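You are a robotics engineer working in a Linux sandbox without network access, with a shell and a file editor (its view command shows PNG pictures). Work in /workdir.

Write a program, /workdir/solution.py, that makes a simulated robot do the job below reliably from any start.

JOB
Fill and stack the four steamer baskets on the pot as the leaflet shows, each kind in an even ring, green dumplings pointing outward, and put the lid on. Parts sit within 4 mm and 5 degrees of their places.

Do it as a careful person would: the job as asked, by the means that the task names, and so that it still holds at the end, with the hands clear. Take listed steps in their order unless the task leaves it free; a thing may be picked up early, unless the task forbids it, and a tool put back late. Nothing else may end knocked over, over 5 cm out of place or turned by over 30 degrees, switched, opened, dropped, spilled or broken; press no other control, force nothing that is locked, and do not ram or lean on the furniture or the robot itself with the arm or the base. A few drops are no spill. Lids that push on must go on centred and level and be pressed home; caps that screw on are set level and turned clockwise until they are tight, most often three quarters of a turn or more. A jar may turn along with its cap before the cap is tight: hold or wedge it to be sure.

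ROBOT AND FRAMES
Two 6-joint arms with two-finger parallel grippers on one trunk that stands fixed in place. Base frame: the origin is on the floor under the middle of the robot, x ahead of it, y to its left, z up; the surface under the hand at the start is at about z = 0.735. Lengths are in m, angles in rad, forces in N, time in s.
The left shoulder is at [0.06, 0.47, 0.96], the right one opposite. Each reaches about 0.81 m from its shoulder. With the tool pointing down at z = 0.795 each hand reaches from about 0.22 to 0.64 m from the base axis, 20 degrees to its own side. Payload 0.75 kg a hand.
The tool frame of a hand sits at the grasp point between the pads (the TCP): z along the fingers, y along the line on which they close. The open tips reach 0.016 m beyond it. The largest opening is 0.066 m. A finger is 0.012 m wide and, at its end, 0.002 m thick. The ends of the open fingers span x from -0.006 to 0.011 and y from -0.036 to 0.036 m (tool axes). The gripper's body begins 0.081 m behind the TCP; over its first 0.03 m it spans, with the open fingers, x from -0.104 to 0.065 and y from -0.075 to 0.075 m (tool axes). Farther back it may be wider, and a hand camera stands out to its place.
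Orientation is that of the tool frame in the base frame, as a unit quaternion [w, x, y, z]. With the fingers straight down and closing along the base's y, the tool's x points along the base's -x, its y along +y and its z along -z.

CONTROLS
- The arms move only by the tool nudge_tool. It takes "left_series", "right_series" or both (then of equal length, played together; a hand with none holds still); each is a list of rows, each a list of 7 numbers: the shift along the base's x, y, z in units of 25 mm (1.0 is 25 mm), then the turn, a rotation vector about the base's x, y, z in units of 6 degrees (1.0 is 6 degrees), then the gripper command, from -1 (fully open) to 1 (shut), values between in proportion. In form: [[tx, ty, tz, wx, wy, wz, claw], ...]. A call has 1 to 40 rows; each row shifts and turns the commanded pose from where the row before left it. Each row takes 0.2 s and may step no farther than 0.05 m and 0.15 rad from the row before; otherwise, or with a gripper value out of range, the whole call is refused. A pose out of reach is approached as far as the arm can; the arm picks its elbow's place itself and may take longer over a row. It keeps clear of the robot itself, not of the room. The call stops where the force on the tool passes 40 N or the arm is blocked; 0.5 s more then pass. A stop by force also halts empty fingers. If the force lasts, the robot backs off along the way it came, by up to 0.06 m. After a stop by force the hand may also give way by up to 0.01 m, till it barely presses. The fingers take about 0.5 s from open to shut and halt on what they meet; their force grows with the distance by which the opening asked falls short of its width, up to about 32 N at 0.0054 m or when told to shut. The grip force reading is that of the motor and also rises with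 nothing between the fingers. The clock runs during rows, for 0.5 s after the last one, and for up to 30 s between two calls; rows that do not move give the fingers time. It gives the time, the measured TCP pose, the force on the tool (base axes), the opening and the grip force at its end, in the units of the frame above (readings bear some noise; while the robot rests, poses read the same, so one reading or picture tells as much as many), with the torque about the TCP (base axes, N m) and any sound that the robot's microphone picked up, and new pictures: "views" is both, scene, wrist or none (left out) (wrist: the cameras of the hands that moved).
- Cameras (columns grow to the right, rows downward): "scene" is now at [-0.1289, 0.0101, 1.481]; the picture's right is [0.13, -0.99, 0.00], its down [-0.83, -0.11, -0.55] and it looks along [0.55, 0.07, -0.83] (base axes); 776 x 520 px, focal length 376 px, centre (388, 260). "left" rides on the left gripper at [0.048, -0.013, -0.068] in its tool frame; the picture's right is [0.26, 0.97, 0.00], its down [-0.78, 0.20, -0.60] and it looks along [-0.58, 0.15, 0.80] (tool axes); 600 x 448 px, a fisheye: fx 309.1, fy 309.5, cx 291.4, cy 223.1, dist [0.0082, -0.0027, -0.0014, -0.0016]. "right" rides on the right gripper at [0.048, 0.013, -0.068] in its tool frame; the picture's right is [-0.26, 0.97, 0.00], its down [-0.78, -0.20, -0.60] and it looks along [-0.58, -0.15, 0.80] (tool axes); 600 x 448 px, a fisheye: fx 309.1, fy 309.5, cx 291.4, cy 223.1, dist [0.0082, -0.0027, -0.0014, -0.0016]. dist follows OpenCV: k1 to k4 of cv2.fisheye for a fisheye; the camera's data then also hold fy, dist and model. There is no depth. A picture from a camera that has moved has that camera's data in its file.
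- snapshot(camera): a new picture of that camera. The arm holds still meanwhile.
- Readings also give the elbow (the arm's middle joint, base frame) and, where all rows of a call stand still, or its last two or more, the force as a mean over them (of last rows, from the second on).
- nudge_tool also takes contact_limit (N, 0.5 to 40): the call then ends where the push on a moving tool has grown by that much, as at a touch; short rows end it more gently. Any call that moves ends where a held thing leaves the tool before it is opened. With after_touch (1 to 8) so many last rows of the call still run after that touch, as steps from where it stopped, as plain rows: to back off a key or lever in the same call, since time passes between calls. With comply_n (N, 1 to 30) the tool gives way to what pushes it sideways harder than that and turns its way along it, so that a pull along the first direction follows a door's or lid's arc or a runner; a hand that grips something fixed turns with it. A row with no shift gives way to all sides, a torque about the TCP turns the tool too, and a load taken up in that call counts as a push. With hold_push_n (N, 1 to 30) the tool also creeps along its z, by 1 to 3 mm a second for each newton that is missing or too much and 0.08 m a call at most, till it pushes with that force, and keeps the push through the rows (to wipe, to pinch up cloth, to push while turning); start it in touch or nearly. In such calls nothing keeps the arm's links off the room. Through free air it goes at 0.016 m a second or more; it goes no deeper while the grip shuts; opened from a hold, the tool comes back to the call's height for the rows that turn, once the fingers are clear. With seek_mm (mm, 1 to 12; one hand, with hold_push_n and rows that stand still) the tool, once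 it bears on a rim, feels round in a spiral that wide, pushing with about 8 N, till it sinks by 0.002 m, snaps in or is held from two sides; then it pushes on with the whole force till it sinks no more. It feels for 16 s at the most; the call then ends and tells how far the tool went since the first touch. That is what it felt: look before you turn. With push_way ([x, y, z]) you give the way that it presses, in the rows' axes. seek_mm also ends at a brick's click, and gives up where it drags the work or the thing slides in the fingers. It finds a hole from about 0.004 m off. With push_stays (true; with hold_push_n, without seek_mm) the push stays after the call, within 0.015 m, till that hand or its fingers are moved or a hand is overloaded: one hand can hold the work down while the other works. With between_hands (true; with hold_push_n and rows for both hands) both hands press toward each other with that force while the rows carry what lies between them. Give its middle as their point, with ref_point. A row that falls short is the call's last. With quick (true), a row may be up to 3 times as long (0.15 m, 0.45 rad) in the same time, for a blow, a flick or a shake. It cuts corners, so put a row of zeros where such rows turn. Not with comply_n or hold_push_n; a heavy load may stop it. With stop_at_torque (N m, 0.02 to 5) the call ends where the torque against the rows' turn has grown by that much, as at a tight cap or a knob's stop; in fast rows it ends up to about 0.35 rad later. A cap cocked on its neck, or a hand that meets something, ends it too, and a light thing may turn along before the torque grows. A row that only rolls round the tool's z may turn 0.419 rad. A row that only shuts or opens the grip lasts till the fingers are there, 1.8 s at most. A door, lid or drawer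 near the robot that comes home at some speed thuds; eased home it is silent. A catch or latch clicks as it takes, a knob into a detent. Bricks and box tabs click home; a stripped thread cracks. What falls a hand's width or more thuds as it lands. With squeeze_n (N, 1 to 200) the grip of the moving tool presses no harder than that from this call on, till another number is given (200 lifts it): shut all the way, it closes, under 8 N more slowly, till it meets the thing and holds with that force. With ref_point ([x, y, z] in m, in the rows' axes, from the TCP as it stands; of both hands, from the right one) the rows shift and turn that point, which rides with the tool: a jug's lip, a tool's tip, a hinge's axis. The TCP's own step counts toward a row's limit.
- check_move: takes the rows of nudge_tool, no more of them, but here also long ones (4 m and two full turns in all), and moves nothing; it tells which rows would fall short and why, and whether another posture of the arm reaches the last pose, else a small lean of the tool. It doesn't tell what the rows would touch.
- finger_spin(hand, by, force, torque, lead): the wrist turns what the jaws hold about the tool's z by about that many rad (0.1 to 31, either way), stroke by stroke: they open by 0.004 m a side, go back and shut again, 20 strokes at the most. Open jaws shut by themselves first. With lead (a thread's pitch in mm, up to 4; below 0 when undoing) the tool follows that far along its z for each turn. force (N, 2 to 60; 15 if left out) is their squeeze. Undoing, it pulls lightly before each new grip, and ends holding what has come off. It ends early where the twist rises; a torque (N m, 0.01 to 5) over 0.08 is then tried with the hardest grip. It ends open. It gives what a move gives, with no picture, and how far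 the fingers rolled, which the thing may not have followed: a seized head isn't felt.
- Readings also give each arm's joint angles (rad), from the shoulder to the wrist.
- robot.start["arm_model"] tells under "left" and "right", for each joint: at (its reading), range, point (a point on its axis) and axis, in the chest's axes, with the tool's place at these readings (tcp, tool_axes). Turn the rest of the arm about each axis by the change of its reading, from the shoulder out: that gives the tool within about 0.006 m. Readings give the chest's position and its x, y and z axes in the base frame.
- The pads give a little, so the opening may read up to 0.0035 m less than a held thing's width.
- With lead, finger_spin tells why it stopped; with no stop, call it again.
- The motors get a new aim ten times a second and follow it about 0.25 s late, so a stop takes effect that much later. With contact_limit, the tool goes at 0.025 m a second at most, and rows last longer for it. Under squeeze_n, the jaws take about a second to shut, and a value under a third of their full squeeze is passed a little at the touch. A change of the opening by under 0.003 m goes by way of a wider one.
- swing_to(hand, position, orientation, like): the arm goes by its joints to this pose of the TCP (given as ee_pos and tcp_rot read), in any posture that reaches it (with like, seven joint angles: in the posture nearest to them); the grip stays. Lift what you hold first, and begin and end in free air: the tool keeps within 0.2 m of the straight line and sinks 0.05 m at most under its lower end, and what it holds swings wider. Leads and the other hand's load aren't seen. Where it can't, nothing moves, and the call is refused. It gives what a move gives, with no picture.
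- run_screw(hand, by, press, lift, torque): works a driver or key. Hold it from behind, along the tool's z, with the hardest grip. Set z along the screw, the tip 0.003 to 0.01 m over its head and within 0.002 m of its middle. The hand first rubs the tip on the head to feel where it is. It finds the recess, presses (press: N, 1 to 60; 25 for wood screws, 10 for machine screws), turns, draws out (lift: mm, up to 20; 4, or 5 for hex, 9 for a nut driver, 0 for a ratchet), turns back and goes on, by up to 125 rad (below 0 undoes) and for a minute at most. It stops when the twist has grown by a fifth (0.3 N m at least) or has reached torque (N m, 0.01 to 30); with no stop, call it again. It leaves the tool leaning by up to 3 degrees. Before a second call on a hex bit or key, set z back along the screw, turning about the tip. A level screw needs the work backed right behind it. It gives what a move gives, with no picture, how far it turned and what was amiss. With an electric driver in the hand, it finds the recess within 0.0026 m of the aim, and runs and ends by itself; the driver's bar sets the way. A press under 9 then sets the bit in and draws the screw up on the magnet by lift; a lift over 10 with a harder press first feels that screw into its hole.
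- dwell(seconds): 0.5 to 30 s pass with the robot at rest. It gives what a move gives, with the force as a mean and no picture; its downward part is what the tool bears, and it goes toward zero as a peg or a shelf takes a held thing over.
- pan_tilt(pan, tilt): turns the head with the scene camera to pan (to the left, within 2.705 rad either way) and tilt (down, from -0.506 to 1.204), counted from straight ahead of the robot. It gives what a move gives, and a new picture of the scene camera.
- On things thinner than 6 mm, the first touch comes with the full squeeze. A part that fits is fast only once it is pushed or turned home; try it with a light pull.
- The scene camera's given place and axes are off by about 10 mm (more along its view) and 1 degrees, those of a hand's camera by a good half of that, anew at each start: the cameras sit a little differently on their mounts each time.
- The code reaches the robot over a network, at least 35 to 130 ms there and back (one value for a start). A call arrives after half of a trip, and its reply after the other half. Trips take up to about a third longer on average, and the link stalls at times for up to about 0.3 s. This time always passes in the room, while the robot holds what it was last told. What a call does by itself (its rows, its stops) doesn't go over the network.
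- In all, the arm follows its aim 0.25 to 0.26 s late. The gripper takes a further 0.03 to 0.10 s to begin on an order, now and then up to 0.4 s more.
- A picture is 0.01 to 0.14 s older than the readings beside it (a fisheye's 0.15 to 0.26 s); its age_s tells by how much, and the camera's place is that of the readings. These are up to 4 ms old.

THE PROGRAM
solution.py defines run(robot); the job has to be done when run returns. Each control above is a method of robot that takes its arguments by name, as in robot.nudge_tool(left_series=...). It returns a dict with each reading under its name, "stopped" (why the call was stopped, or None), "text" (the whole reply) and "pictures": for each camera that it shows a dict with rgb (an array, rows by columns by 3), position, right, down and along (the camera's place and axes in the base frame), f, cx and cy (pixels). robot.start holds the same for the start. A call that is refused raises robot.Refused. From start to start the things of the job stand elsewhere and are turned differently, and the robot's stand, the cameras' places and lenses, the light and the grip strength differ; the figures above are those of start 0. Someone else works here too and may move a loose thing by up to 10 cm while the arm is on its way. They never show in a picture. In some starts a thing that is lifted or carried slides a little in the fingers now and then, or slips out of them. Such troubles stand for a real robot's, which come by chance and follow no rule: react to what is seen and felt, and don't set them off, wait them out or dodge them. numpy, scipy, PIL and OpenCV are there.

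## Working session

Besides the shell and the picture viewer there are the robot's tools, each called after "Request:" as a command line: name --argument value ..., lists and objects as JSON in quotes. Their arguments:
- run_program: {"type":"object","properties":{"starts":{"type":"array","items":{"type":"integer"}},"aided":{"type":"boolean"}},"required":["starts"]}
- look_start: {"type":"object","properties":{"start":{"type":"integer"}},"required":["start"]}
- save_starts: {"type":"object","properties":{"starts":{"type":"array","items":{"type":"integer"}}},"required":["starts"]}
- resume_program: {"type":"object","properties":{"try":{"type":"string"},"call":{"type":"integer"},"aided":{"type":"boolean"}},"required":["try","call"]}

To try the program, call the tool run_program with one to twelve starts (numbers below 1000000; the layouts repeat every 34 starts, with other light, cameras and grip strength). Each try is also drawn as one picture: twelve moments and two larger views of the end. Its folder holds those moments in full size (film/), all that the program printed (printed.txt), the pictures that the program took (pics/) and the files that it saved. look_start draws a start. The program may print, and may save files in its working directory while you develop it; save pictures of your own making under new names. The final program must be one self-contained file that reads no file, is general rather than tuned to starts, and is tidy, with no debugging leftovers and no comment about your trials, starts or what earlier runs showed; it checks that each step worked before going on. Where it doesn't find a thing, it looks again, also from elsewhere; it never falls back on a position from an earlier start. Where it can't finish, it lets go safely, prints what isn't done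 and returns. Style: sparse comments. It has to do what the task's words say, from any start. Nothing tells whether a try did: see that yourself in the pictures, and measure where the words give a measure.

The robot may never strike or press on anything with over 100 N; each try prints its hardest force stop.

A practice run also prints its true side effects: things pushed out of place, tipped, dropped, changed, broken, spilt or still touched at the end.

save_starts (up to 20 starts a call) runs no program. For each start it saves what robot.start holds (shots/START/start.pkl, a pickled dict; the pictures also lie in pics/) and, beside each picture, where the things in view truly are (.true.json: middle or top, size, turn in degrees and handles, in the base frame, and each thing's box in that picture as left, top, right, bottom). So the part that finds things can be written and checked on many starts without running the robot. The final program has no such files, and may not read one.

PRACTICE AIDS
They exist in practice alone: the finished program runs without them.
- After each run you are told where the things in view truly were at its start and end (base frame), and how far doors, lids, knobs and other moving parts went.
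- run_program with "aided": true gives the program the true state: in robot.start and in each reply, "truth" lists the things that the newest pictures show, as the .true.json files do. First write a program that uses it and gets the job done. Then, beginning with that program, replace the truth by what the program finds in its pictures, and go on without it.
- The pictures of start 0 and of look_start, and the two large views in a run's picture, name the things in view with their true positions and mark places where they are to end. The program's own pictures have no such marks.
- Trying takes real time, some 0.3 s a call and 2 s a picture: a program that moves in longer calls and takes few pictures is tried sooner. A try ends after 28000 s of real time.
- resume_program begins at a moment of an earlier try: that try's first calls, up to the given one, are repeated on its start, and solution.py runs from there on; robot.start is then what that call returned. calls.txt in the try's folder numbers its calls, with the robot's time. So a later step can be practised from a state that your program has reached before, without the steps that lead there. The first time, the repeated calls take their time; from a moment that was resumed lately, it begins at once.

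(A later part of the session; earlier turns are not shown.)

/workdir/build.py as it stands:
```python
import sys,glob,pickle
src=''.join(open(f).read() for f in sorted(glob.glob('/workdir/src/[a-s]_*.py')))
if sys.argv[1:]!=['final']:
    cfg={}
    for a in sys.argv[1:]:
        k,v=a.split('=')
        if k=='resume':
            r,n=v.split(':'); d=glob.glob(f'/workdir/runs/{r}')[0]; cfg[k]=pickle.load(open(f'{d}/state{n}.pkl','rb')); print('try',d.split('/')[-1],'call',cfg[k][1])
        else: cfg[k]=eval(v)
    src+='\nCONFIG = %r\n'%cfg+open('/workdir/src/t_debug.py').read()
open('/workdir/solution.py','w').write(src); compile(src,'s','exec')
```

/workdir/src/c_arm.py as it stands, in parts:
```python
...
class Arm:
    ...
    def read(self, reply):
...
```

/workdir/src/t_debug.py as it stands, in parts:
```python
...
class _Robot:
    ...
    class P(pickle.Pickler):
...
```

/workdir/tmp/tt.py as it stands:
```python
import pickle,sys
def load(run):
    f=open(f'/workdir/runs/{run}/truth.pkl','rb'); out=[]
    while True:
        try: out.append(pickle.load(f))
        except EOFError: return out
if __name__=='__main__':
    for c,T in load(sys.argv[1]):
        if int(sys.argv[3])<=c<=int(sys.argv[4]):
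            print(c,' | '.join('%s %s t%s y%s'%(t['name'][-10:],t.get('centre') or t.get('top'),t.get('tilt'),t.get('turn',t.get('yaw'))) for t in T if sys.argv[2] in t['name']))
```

Request:
run_program --starts '[1,6,9,32]' --aided true

```text
start 1: the program ran to its end; ended at 326 s after 237 calls; force stops 0; side effects: st corn1 broken; st corn2 broken; st corn3 broken; picture: runs/035_start1/film.png
truly, at the start (base frame, m): steamer pot middle [0.542, 0.125, 0.784], turned -90.0 degrees; bamboo steamer basket middle [0.378, 0.487, 0.774], turned -90.0 degrees; frozen white bun middle [0.34, -0.035, 0.763], turned 0.0 degrees; frozen white bun middle [0.319, -0.127, 0.763], turned 4.0 degrees; frozen white bun middle [0.301, -0.195, 0.763], turned 24.0 degrees; bamboo steamer basket middle [0.378, 0.307, 0.774], turned -53.0 degrees; frozen yellow corn cone middle [0.597, -0.248, 0.764], turned -88.0 degrees; frozen yellow corn cone middle [0.42, -0.115, 0.764], turned -3.0 degrees; frozen yellow corn cone middle [0.42, -0.195, 0.764], turned -9.0 degrees; frozen yellow corn cone middle [0.42, -0.275, 0.764], turned -3.0 degrees; bamboo steamer basket middle [0.586, 0.583, 0.773], turned 30.0 degrees; frozen green dumpling middle [0.531, -0.054, 0.761], turned 158.0 degrees; frozen green dumpling middle [0.484, -0.132, 0.761], turned 149.0 degrees; frozen green dumpling middle [0.502, -0.276, 0.761], turned -170.0 degrees; frozen green dumpling middle [0.339, -0.29, 0.761], turned 115.0 degrees; bamboo steamer basket middle [0.556, 0.307, 0.774], turned 21.0 degrees
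truly, at the end (base frame, m): steamer pot middle [0.542, 0.125, 0.784], turned -90.0 degrees; bamboo steamer basket middle [0.378, 0.487, 0.774], turned -90.0 degrees; frozen white bun middle [0.34, -0.035, 0.763], turned 0.0 degrees; frozen white bun middle [0.319, -0.127, 0.763], turned 4.0 degrees; frozen white bun middle [0.301, -0.195, 0.763], turned 24.0 degrees; bamboo steamer basket middle [0.378, 0.307, 0.774], turned -53.0 degrees; frozen yellow corn cone middle [0.597, -0.248, 0.764], turned -88.0 degrees; frozen yellow corn cone middle [-8.55, -0.55, -59.983], turned -6.0 degrees; frozen yellow corn cone middle [-8.55, 0.45, -59.983], turned -13.0 degrees; frozen yellow corn cone middle [-8.55, 1.45, -59.983], turned -4.0 degrees; bamboo steamer basket middle [0.586, 0.584, 0.773], turned 30.0 degrees; frozen green dumpling middle [0.531, -0.054, 0.761], turned 158.0 degrees; frozen green dumpling middle [0.484, -0.132, 0.761], turned 149.0 degrees; frozen green dumpling middle [0.502, -0.276, 0.761], turned -170.0 degrees; frozen green dumpling middle [0.339, -0.29, 0.761], turned 115.0 degrees; bamboo steamer basket middle [0.556, 0.307, 0.774], turned 21.0 degrees

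start 6: the program ran to its end; ended at 478 s after 359 calls; force stops 0; side effects: st corn0 broken; picture: runs/035_start6/film.png
truly, at the start (base frame, m): steamer pot middle [0.592, 0.075, 0.784], turned -90.0 degrees; bamboo steamer basket middle [0.428, 0.437, 0.774], turned -90.0 degrees; frozen white bun middle [0.39, -0.085, 0.763], turned 0.0 degrees; frozen white bun middle [0.351, -0.152, 0.763], turned -108.0 degrees; frozen white bun middle [0.356, -0.243, 0.763], turned 140.0 degrees; bamboo steamer basket middle [0.428, 0.257, 0.774], turned -53.0 degrees; frozen yellow corn cone middle [0.47, -0.085, 0.764], turned 8.0 degrees; frozen yellow corn cone middle [0.47, -0.165, 0.764], turned -3.0 degrees; frozen yellow corn cone middle [0.47, -0.245, 0.764], turned -9.0 degrees; frozen yellow corn cone middle [0.47, -0.325, 0.764], turned -3.0 degrees; bamboo steamer basket middle [0.606, 0.437, 0.774], turned -16.0 degrees; frozen green dumpling middle [0.605, -0.073, 0.761], turned -143.0 degrees; frozen green dumpling middle [0.534, -0.149, 0.761], turned 27.0 degrees; frozen green dumpling middle [0.55, -0.245, 0.761], turned -5.0 degrees; frozen green dumpling middle [0.565, -0.313, 0.761], turned 117.0 degrees; bamboo steamer basket middle [0.606, 0.257, 0.774], turned 21.0 degrees
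truly, at the end (base frame, m): steamer pot middle [0.592, 0.075, 0.784], turned -90.0 degrees; bamboo steamer basket middle [0.428, 0.437, 0.774], turned -90.0 degrees; frozen white bun middle [0.39, -0.085, 0.763], turned 0.0 degrees; frozen white bun middle [0.351, -0.152, 0.763], turned -108.0 degrees; frozen white bun middle [0.356, -0.243, 0.763], turned 140.0 degrees; bamboo steamer basket middle [0.428, 0.257, 0.774], turned -53.0 degrees; frozen yellow corn cone middle [-8.5, -1.6, -59.983], turned 18.0 degrees; frozen yellow corn cone middle [0.465, -0.168, 0.764], turned -2.0 degrees; frozen yellow corn cone middle [0.471, -0.245, 0.764], turned -11.0 degrees; frozen yellow corn cone middle [0.47, -0.325, 0.764], turned -3.0 degrees; bamboo steamer basket middle [0.606, 0.437, 0.774], turned -16.0 degrees; frozen green dumpling middle [0.605, -0.073, 0.761], turned -143.0 degrees; frozen green dumpling middle [0.534, -0.149, 0.761], turned 27.0 degrees; frozen green dumpling middle [0.55, -0.245, 0.761], turned -5.0 degrees; frozen green dumpling middle [0.565, -0.313, 0.761], turned 117.0 degrees; bamboo steamer basket middle [0.606, 0.257, 0.774], turned 21.0 degrees

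start 9: the program ran to its end; ended at 212 s after 131 calls; force stops 0; side effects: st corn0 broken; st corn2 broken; st corn3 broken; picture: runs/035_start9/film.png
truly, at the start (base frame, m): steamer pot middle [0.542, 0.125, 0.784], turned -90.0 degrees; bamboo steamer basket middle [0.358, 0.588, 0.773], turned -37.0 degrees; frozen white bun middle [0.296, -0.032, 0.763], turned 101.0 degrees; frozen white bun middle [0.312, -0.118, 0.763], turned 110.0 degrees; frozen white bun middle [0.34, -0.195, 0.763], turned -5.0 degrees; bamboo steamer basket middle [0.378, 0.307, 0.774], turned -53.0 degrees; frozen yellow corn cone middle [0.376, -0.013, 0.764], turned -36.0 degrees; frozen yellow corn cone middle [0.42, -0.115, 0.764], turned -3.0 degrees; frozen yellow corn cone middle [0.42, -0.195, 0.764], turned -9.0 degrees; frozen yellow corn cone middle [0.42, -0.275, 0.764], turned -3.0 degrees; bamboo steamer basket middle [0.621, 0.549, 0.774], turned 116.0 degrees; frozen green dumpling middle [0.477, -0.08, 0.761], turned -102.0 degrees; frozen green dumpling middle [0.303, -0.29, 0.761], turned 98.0 degrees; frozen green dumpling middle [0.586, -0.113, 0.761], turned -62.0 degrees; frozen green dumpling middle [0.51, -0.237, 0.761], turned 77.0 degrees; bamboo steamer basket middle [0.556, 0.307, 0.774], turned 21.0 degrees
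truly, at the end (base frame, m): steamer pot middle [0.542, 0.125, 0.784], turned -90.0 degrees; bamboo steamer basket middle [0.358, 0.588, 0.773], turned -37.0 degrees; frozen white bun middle [0.296, -0.032, 0.763], turned 101.0 degrees; frozen white bun middle [0.312, -0.118, 0.763], turned 110.0 degrees; frozen white bun middle [0.34, -0.195, 0.763], turned -5.0 degrees; bamboo steamer basket middle [0.378, 0.307, 0.774], turned -53.0 degrees; frozen yellow corn cone middle [-8.55, -1.55, -59.983], turned -37.0 degrees; frozen yellow corn cone middle [0.42, -0.115, 0.764], turned -3.0 degrees; frozen yellow corn cone middle [-8.55, 0.45, -59.983], turned -8.0 degrees; frozen yellow corn cone middle [-8.55, 1.45, -59.983], turned 0.0 degrees; bamboo steamer basket middle [0.621, 0.549, 0.774], turned 116.0 degrees; frozen green dumpling middle [0.477, -0.08, 0.761], turned -102.0 degrees; frozen green dumpling middle [0.303, -0.29, 0.761], turned 98.0 degrees; frozen green dumpling middle [0.586, -0.113, 0.761], turned -62.0 degrees; frozen green dumpling middle [0.51, -0.237, 0.761], turned 77.0 degrees; bamboo steamer basket middle [0.556, 0.307, 0.774], turned 21.0 degrees

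start 32: the program ran to its end; ended at 538 s after 404 calls; force stops 0; side effects: st corn2 broken; picture: runs/035_start32/film.png
truly, at the start (base frame, m): steamer pot middle [0.542, 0.125, 0.784], turned -90.0 degrees; bamboo steamer basket middle [0.378, 0.487, 0.774], turned -90.0 degrees; frozen white bun middle [0.34, -0.035, 0.763], turned 0.0 degrees; frozen white bun middle [0.296, -0.12, 0.763], turned 147.0 degrees; frozen white bun middle [0.34, -0.195, 0.763], turned -5.0 degrees; bamboo steamer basket middle [0.378, 0.307, 0.774], turned -53.0 degrees; frozen yellow corn cone middle [0.606, -0.142, 0.764], turned 175.0 degrees; frozen yellow corn cone middle [0.42, -0.115, 0.764], turned -3.0 degrees; frozen yellow corn cone middle [0.42, -0.195, 0.764], turned -9.0 degrees; frozen yellow corn cone middle [0.42, -0.275, 0.764], turned -3.0 degrees; bamboo steamer basket middle [0.629, 0.546, 0.774], turned -124.0 degrees; frozen green dumpling middle [0.431, -0.013, 0.761], turned -42.0 degrees; frozen green dumpling middle [0.527, -0.25, 0.761], turned 5.0 degrees; frozen green dumpling middle [0.492, -0.117, 0.761], turned 166.0 degrees; frozen green dumpling middle [0.611, -0.304, 0.761], turned -103.0 degrees; bamboo steamer basket middle [0.556, 0.307, 0.774], turned 21.0 degrees
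truly, at the end (base frame, m): steamer pot middle [0.542, 0.125, 0.784], turned -90.0 degrees; bamboo steamer basket middle [0.378, 0.487, 0.774], turned -90.0 degrees; frozen white bun middle [0.34, -0.035, 0.763], turned 0.0 degrees; frozen white bun middle [0.296, -0.12, 0.763], turned 147.0 degrees; frozen white bun middle [0.34, -0.195, 0.763], turned -5.0 degrees; bamboo steamer basket middle [0.378, 0.307, 0.774], turned -53.0 degrees; frozen yellow corn cone middle [0.606, -0.142, 0.764], turned 175.0 degrees; frozen yellow corn cone middle [0.419, -0.116, 0.764], turned -3.0 degrees; frozen yellow corn cone middle [-8.55, 0.45, -59.983], turned -20.0 degrees; frozen yellow corn cone middle [0.416, -0.28, 0.764], turned 7.0 degrees; bamboo steamer basket middle [0.629, 0.546, 0.774], turned -124.0 degrees; frozen green dumpling middle [0.431, -0.013, 0.761], turned -42.0 degrees; frozen green dumpling middle [0.527, -0.25, 0.761], turned 5.0 degrees; frozen green dumpling middle [0.492, -0.117, 0.761], turned 166.0 degrees; frozen green dumpling middle [0.611, -0.304, 0.761], turned -103.0 degrees; bamboo steamer basket middle [0.556, 0.307, 0.774], turned 21.0 degrees
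```

```bash
cd /workdir; for f in runs/035_*/res.txt; do echo $f; cat $f; done
```

```text
runs/035_start1/res.txt
0 [k0 38.1/0.1 z18/0.1>z19 x-5 y1 38.1/0.1 F1] [k3 37.4/0.1 z21/0.6>z21 x-1 y1 37.8/0.4 F3] [k5 37.1/0.1 z21/0.9>z21 x-2 y1 37.4/0.6 F2] [k0 36.4/0.1 z23/0.1>z23 x0 y-1 36.0/0.1 F12] BROKE 
1 [k1 37.8/0.1 z19/0.6>z19 x-0 y1 38.1/0.5 F3] [k2 37.1/0.1 z21/0.9>z21 x-4 y1 37.4/0.8 F2] [k7 37.1/0.0 z21/0.9>z21 x-1 y0 37.4/1.1 F3] [k0 36.4/0.1 z21/0.1>z21 x-5 y-1 36.0/0.1 F2] BROKE 
2 [k1 37.8/0.1 z20/0.1>z20 x-1 y0 37.8/0.0 F1] [k8 37.1/0.1 z19/1.0>z18 x4 y2 37.4/0.8 F3] [k7 36.7/0.1 z19/1.9>z19 x0 y0 37.4/1.7 F5] [k0 36.4/0.1 z20/0.1>z20 x-1 y3 36.0/0.1 F2] BROKE 
runs/035_start32/res.txt
0 [k0 38.0/0.0 z21/1.1>z21 x-5 y1 38.2/0.9 F2] [k7 37.6/0.1 z21/2.3>z21 x-0 y0 38.0/2.4 F3] up2.2 
   [k0 38.0/0.1 z19/0.2>z19 x2 y-1 38.2/0.5 F5] [k11 37.2/0.0 z19/0.8>z18 x2 y-1 37.6/1.0 F4] up0.8 
   [k8 38.0/0.1 z22/0.1>z20 x-0 y-0 38.0/0.1 F-0] [k8 37.2/0.0 z22/0.5>z20 x1 y0 37.6/0.9 F0] [k11 36.8/0.1 z19/2.0>z19 x3 y-0 37.4/1.7 F3] up1.5 
   [k4 37.8/0.0 z21/2.0>z20 x-1 y0 38.2/1.7 F4] up2.1 
   [k6 37.8/0.2 z22/0.8>z21 x-1 y-0 38.0/0.8 F-0] [k7 37.6/0.1 z18/0.1>z18 x5 y-0 37.6/0.1 F6] [k0 36.8/0.1 z21/2.0>z21 x-3 y-0 37.2/2.1 F4] up2.2 
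  
1 [k5 37.6/0.1 z22/2.0>z19 x-0 y-1 38.2/2.0 F1] [k0 37.2/0.0 z23/2.1>z19 x-0 y1 37.6/1.5 F0] [k0 36.8/0.0 z22/1.8>z19 x0 y-0 37.4/2.2 F2] [k0 36.4/0.1 z23/2.8>z19 x-0 y-0 37.2/3.0 F-0] [k8 35.8/0.1 z22/4.3>z19 x-0 y0 37.2/3.6 F2] the right arm was stopped in row 2 (right hand): the held thing left the tool; the commanded pose is now the measured one
2 [k1 37.6/0.1 z24/0.1>z19 x-0 y0 37.6/0.5 F1] BROKE 
runs/035_start6/res.txt
0 [k0 38.0/0.1 z19/0.0>z19 x4 y0 38.0/0.1 F5] [k18 37.0/0.1 z21/1.2>z21 x-2 y0 37.6/1.2 F2] up1.2 
   [k12 38.0/0.1 z21/0.8>z21 x-2 y-0 38.3/1.0 F5] up1.0 
   [k3 38.0/0.0 z19/1.9>z19 x1 y0 38.3/1.6 F6] up1.4 
   [k18 37.6/0.1 z22/1.2>z19 x0 y-0 38.0/1.0 F0] up1.0 
   [k2 38.0/0.1 z25/1.1>z19 x-1 y-0 38.6/1.8 F4] up1.8 
  
1 [k0 37.6/0.1 z22/2.0>z22 x-0 y0 38.3/1.8 F-1] [k0 37.3/0.1 z22/2.2>z19 x-0 y0 37.6/1.6 F1] [k8 37.0/0.1 z22/1.4>z20 x-1 y0 37.3/1.5 F2] [k13 36.3/0.1 z23/2.5>z19 x0 y-0 37.3/2.9 F1] [k7 36.3/0.1 z19/3.0>z19 x-0 y1 37.3/2.9 F4] the right arm was stopped in row 2 (right hand): the held thing left the tool; the commanded pose is now the measured one
2 [k0 37.6/0.0 z20/0.3>z20 x-1 y-0 37.6/0.6 F2] BROKE 
runs/035_start9/res.txt
0 [k0 38.1/0.0 z18/0.3>z18 x1 y0 37.5/0.5 F4] BROKE 
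1 [k0 37.5/0.1 z20/0.4>z20 x-1 y2 37.8/0.5 F2] [k11 37.5/0.1 z22/0.6>z19 x0 y1 37.5/0.6 F-0] [k8 36.6/0.1 z18/0.1>z18 x1 y-1 36.3/0.1 F6] BROKE 
2 [k0 37.5/0.1 z23/1.1>z18 x-1 y0 37.5/0.0 F-0] BROKE 
```

```bash
cd /workdir; cat > tmp/br2.py <<'E'
import sys,re,glob; sys.path.insert(0,'/workdir/tmp')
from tt import load
for d in sorted(glob.glob('/workdir/runs/'+sys.argv[1])):
    run=d.split('/')[-1]; L=open(d+'/trace.txt').read().split('\n'); TT=load(run); n=0; print(run)
    for i,(c,T) in enumerate(TT):
        C=[t for t in T if 'cone' in t['name']]; k=sum(t['centre'][2]<-1 for t in C)
        if k>n:
            n=k; P=[t for t in TT[i-1][1] if 'cone' in t['name']]; j=[a for a,(p,q) in enumerate(zip(P,C)) if p['centre'][2]>0>q['centre'][2]]
            print(' broke at c%d'%c,[P[a]['centre'] for a in j])
            rows=[l for l in L if (m:=re.match(r'\s*\d+ c(\d+)\s',l)) and c-4<=int(m[1])<=c+2 and ' mv ' in l]
            for l in rows: print('    ',re.sub(r'q4,5,6\[.*?\]','',l.split(None,1)[1])[:130])
E
python3 tmp/br2.py '035_start[369]*'
```

```text
035_start32
 broke at c385 [[0.417, -0.196, 0.764]]
     c382 mv r n1 to 421.0 -201.3 783.0 err[0.6 0.7 0.3] rot0.3 F[3 3 -1] w35.6  calls5 0.8 0.3 0.2 0.4 0.3
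     c383 mv r n1 to 421.0 -201.3 767.0 err[0.3 1.0 4.2] rot0.6 F[-1 -1 7] w36.8  calls1 
     c387 mv r n1 to 421.3 -202.8 826.1 err[-0.7 2.6 -5.9] rot0.3 F[1 2 -4] w56.4  calls1 
035_start6
 broke at c341 [[0.468, -0.086, 0.764]]
     c338 mv r n1 to 473.0 -82.2 782.5 err[-0.7 -0.0 -1.9] rot0.1 F[7 7 -1] w35.6  calls3 
     c339 mv r n1 to 473.0 -82.2 766.5 err[-0.3 1.0 2.8] rot0.2 F[0 -0 6] w37.0  calls1 
     c343 mv r n1 to 473.3 -80.0 827.9 err[-1.2 -1.1 -5.5] rot0.8 F[3 1 -3] w55.4  calls1 
035_start9
 broke at c43 [[0.376, -0.013, 0.764]]
     c42 mv r n1 to 373.1 -13.7 783.1 err[-0.2 0.6 1.6] rot0.3 F[0 1 0] w38.1  calls4 0.1 0.1 1.8 1.6
     c43 mv r n1 to 373.1 -13.7 767.1 err[-1.1 -0.9 -1.5] rot0.3 F[-3 -4 4] w37.5  calls1 
 broke at c107 [[0.42, -0.195, 0.764]]
     c106 mv r n1 to 417.1 -196.6 783.0 err[-0.2 -0.0 0.7] rot0.5 F[-1 0 -0] w36.6  calls3 
     c107 mv r n1 to 417.1 -196.6 767.0 err[-0.0 -1.6 -1.7] rot0.9 F[2 0 5] w36.3  calls1 
 broke at c125 [[0.421, -0.275, 0.764]]
     c122 mv r n1 to 417.2 -276.8 783.0 err[0.4 -0.3 0.8] rot0.1 F[-1 -1 -2] w37.5  calls4 0.5 0.6 0.6 0.8
     c123 mv r n1 to 417.2 -276.8 767.0 err[2.8 1.2 3.7] rot0.5 F[-4 -3 4] w37.8  calls1 
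```

```bash
cd /workdir/src; ls -la; wc -l *.py; cat build.py
```

```text
total 108
drwxr-xr-x 2 agent agent  4096 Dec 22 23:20 .
drwxr-xr-x 9 agent agent  4096 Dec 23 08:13 ..
-rw-r--r-- 1 agent agent  1382 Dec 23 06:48 a_geom.py
-rw-r--r-- 1 agent agent 23577 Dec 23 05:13 b_vision.py
-rw-r--r-- 1 agent agent 11369 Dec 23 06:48 c_arm.py
-rw-r--r-- 1 agent agent  3928 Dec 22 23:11 d_calibrate.py
-rw-r--r-- 1 agent agent  5824 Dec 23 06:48 e_room.py
-rw-r--r-- 1 agent agent 36081 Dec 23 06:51 f_job.py
-rw-r--r-- 1 agent agent  6433 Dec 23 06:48 t_debug.py
-rw-r--r-- 1 agent agent  1506 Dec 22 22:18 t_survey.py
   65 a_geom.py
  484 b_vision.py
  259 c_arm.py
   73 d_calibrate.py
  119 e_room.py
  717 f_job.py
  102 t_debug.py
   21 t_survey.py
 1840 totalcat: build.py: No such file or directory
```

```bash
cd /workdir/src; cat c_arm.py
```

```text
# ---------------------------------------------------------------- arms

JOINTS = [0, 1, 3, 4, 5, 6]
PLAY = np.array([0.0022, 0.012, 0.008, 0.002, 0.003, 0.003])  # friction dead band of each joint
SAG = np.array([0, -0.012, -0.010, 0, 0, 0])
WRIST_REACH = 0.586
FINGER_STEP = 0.001
LIGHT_HOLD = 0.45  # N


@dataclass(eq=False)
class Shot:
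    source: object
    picture: dict
    q: np.ndarray = None
    width: float = 0.0


class Head:
    """The scene camera; self.errors corrects its given place and axes."""

    DOUBT = np.array([0.012] * 3 + [0.02] * 3)

    def __init__(self, robot):
        self.robot = robot
        self.errors = np.zeros(6)

    def shoot(self):
        picture = self.robot.snapshot(camera="scene")["pictures"]["scene"]
        return Shot(self, picture, (np.array(picture["position"]), camera_axes(picture)))

    def camera(self, given, errors=None):
        errors = self.errors if errors is None else errors
        return given[0] + errors[:3], turn(errors[3:]) @ given[1]

    def view(self, shot=None):
        shot = shot or self.shoot()
        return View(shot.picture, self.camera(shot.q))


class Arm:
    """Poses are those of the real fingers: the readings corrected by self.errors."""

    DOUBT = np.array([0.015, 0.015, 0.015, 0.05, 0.05, 0.05] + [0.005] * 3 + [0.0015] * 3 + [0.008] * 3)

    def __init__(self, robot, side):
        self.robot, self.side = robot, side
        start = robot.start
        model = start["arm_model"][side]
        chest, axes = np.array(start["chest position"]), np.array(start["chest axes"])
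        self.zero = np.array(model["at"])[JOINTS]
        self.limits = np.array(model["range"])[JOINTS]
        self.axes = unit(np.array(model["axis"])[JOINTS] @ axes)
        self.pivots = np.array(model["point"])[JOINTS] @ axes + chest
        self.tcp = np.array(model["tcp"]) @ axes + chest
        self.tool = Rotation.from_matrix((np.array(model["tool_axes"]) @ axes).T).as_matrix()
        self.shoulder = self.pivots[1]
        self.errors = np.zeros(15)  # joint offsets, shift of the base, shift of the tool, turn of the camera
        self.slack = np.zeros(6)
        self.aim_fingers(OPEN)
        self.load = None  # the thing last taken
        self.held = None  # its pose in the tool frame while it is held
        self.grip = 0.0  # its width
        self.slipped = False
        self.read(start)
        picture = start["pictures"][side]
        p, R = self.chain(self.q)[:2]
        self.eye = R.T @ (picture["position"] - p)
        self.eye_axes = R.T @ camera_axes(picture)

    def chain(self, q):
        R, t, axes, pivots = np.eye(3), np.zeros(3), [], []
        for axis, pivot, angle in zip(self.axes, self.pivots, q - self.zero):
            axes.append(R @ axis)
            pivots.append(R @ pivot + t)
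            step = turn(axis * angle)
            t = t + R @ (pivot - step @ pivot)
            R = R @ step
        p = R @ self.tcp + t
        axes, pivots = np.array(axes), np.array(pivots)
        return p, R @ self.tool, np.vstack([np.cross(axes, p - pivots).T, axes.T]), pivots

    def hand(self, q, errors=None):
        errors = self.errors if errors is None else errors
        p, R, J, pivots = self.chain(q + errors[:6])
        return p + errors[6:9] + R @ errors[9:12], R, J, pivots

    def camera(self, q, errors=None):
        errors = self.errors if errors is None else errors
        p, R = self.hand(q, errors)[:2]
        return p + R @ self.eye, R @ turn(errors[12:]) @ self.eye_axes

    def shoot(self):
        return Shot(self, self.robot.snapshot(camera=self.side)["pictures"][self.side], self.q, self.width)

    def view(self, shot=None):
        shot = shot or self.shoot()
        view = View(shot.picture, self.camera(shot.q))
        p, R = self.hand(shot.q)[:2]
        for side in (-1, 1):
            for part in FINGER_PARTS:
                view.hide(p + finger(part, side, shot.width) @ R.T)
        return view

    def read(self, reply):
        q = np.array(reply[self.side + "_joint angles"])[JOINTS]
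        p, _, J, _ = self.chain(q)
        J = J[:3]
        self.q = q + J.T @ np.linalg.solve(J @ J.T + 0.01 * np.eye(3), reply[self.side + "_ee_pos"] - p)
        self.p, self.R = self.hand(self.q)[:2]
        self.width = reply[self.side + "_gripper_width"]
        self.squeeze = reply[self.side + "_grip_force"]
        self.force = np.array(reply[self.side + "_force"])

    def joints(self, p, R):
        """The joint readings that give this pose, or None if it is out of reach."""
        wrist = p - 0.2 * R[:, 2] - self.shoulder - self.errors[6:9]
        if not 0.17 < np.linalg.norm(wrist) < WRIST_REACH:
            return None
        heading = bearing(wrist)
        elbow = 2 * np.arccos(np.linalg.norm(wrist) / 0.606)
        rise = np.arcsin(unit(wrist)[2])
        q = np.array([heading * np.sign(self.axes[0, 2]), 1.37 - rise - elbow / 2, elbow, 0, 0, 0])
        _, straight, J, _ = self.hand(q)
        basis = np.c_[J[3:, 3], J[3:, 4], np.cross(J[3:, 3], J[3:, 4])]
        q[3:] = Rotation.from_matrix(basis.T @ R @ straight.T @ basis).as_euler("XYX")
        q[5] *= np.sign(J[3:, 3] @ J[3:, 5])
        for _ in range(20):
            here, axes, J, _ = self.hand(q)
            miss = np.r_[p - here, rotvec(R @ axes.T)]
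            if np.abs(miss).max() < 2e-5:
                inside = (q > self.limits[:, 0] + 0.06) & (q < self.limits[:, 1] - 0.06)
                return q if inside.all() and q[4] > 0.2 and abs(q[3]) < 2.2 else None
            step = np.linalg.solve(J.T @ J + 1e-6 * np.eye(6), J.T @ miss)
            q = q + step * min(1, 0.4 / np.abs(step).max())
        return None

    def play(self, rows, **options):
        for first in range(0, len(rows), 40):
            series = [[float(x) for x in row] + [self.claw] for row in rows[first:first + 40]]
            reply = self.robot.nudge_tool(**{self.side + "_series": series}, **options)
            self.read(reply)
            if reply["stopped"]:
                self.slack = np.zeros(6)
                self.slipped |= "left the tool" in reply["stopped"]
                raise Mishap(f"the {self.side} arm was {reply['stopped']}")

    def rest(self):
        self.play([np.zeros(6)])

    def follow(self, aims, pace):
        """Leads the commanded pose along straight lines through these joint angles."""
        path = [q + SAG for q in [self.q + self.slack] + aims]
        p, R = self.chain(path[0])[:2]
        rows = []
        for a, b in zip(path, path[1:]):
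            begin, end = p, self.chain(b)[0]
            swing = max(np.abs(b - a)[3:].max(), abs((b - a)[5] - (b - a)[0])) * 1.15
            count = int(np.ceil(max(np.linalg.norm(end - begin) / pace, swing / 0.14, 0.01)))
            shares = np.linspace(0, 1, count + 1)[1:]
            if count > 2:
                shares = np.cumsum([0.35] + [1] * count + [0.35]) / (count + 0.7)
            for share in shares:
                next_p, next_R = begin + (end - begin) * share, self.chain(a + (b - a) * share)[1]
                spin = rotvec(next_R @ R.T)
                parts = int(np.linalg.norm(spin) / 0.149) + 1
                rows += [np.r_[(next_p - p) / 0.025, spin / np.radians(6)] / parts] * parts
                p, R = next_p, next_R
        self.play(rows + [np.zeros(6)])

    def lead(self, aims, slack, pace):
        """Goes through the joint angles; the command ends beyond the last ones by slack."""
        before = self.q
        self.follow(aims[:-1] + [aims[-1] + slack], pace)
        slid = (np.abs(self.q - before) > 0.0015) & (np.abs(slack) > 0.5 * PLAY)
        self.slack = np.where(slid, PLAY * np.sign(slack), np.clip(aims[-1] + slack - self.q, -PLAY, PLAY))

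    def last_senses(self, aims):
        """Which way each joint turns last on the straight lines through these joint angles."""
        senses = np.where(self.slack < 0, -1, 1)
        for a, b in zip([self.q] + aims, aims):
            end, _, J, _ = self.hand(b)
            rate = np.linalg.solve(J, np.r_[end - self.hand(a)[0], J[3:] @ (b - a)])
            senses = np.where(np.abs(rate) > 0.002, np.sign(rate), senses)
        return senses

    def move(self, *poses, pace=0.035, exact=False):
        aims = [self.joints(p, R) for p, R in poses]
        if any(q is None for q in aims):
            raise Mishap(f"a pose is out of the {self.side} arm's reach")
        self.lead(aims, PLAY * self.last_senses(aims), pace)
        if exact:
            self.trim(*poses[-1], aims[-1])

    def trim(self, p, R, goal):
        """Takes out what is left of the way. The big joints stick and slip, so the wrist does what it can."""
        for attempt in range(8):
            miss = np.r_[p - self.p, rotvec(R @ self.R.T)]
            local = np.kron(np.eye(2), R.T)
            x, y, depth, *tilt, roll = local @ miss
            tilt = np.hypot(tilt[0] + y / 0.2, tilt[1] - x / 0.2)
            if attempt < 6 and (abs(depth) > 0.0015 + 0.0003 * attempt or tilt > 0.016 + 0.002 * attempt):
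                step = np.where(np.abs(goal - self.q) > 0.002, goal - self.q, 0)
            elif np.hypot(x, y) > 0.0006 + 0.0001 * attempt or abs(roll) > 0.008:
                J = local @ self.hand(self.q)[2]
                step = np.r_[0, 0, 0, np.linalg.solve(J[[0, 1, 5], 3:], [x, y, roll])]
            else:
                break
            slack = PLAY * np.sign(step) * (np.abs(step) > 0.0007)
            self.lead([self.q + step], 0.9 * slack + 0.1 * self.slack, 0.02)

    def aim_fingers(self, width):
        self.opening = width
        self.claw = float(np.clip(1 - 2 * width / OPEN, -1, 1))

    def set_fingers(self, width, **options):
        self.aim_fingers(width)
        self.play([np.zeros(6)] * 3, **options)

    def mean_squeeze(self):
        before = self.squeeze
        self.rest()
        return (before + self.squeeze) / 2

    def pinch(self, widest, narrowest):
        """Closes on a brittle thing till it is just held; False if it isn't met.

        The fingers stop only on a coarse grid, which shifts a little with every small change of the opening.
        """
        self.lead([self.q], np.zeros(6), 0.01)  # a command beyond the joints would let them creep
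        free, misses = widest, 0
        for k in range(200):
            self.set_fingers(free + 0.004 + 0.002 * (k % 2), squeeze_n=200)
            step = 0.00008 + (free - 0.00008 - self.width) % FINGER_STEP
            if step > 0.00034 + 0.00002 * max(misses - 6, 0):
                misses += 1
                continue
            free, misses = free - step, 0
            self.set_fingers(free + 0.00015)
            first = self.mean_squeeze()
            if first > 0.3 and first + self.mean_squeeze() > 2 * LIGHT_HOLD:
                return True
            if free < narrowest:
                break
        return False

    def holds(self):
        return not self.slipped and self.width > 0.5 * self.grip

    def pulled_in(self, p, R):
        """The pose, moved toward the shoulder as far as is needed to reach it."""
        wrist = p - 0.2 * R[:, 2] - self.shoulder - self.errors[6:9]
        room = np.sqrt(max((WRIST_REACH - 0.004) ** 2 - wrist[2] ** 2, 0.01))
        return p - max(np.hypot(*wrist[:2]) - room, 0) * way(bearing(wrist)), R

    def heading(self, p):
        return bearing(p - self.shoulder)
```

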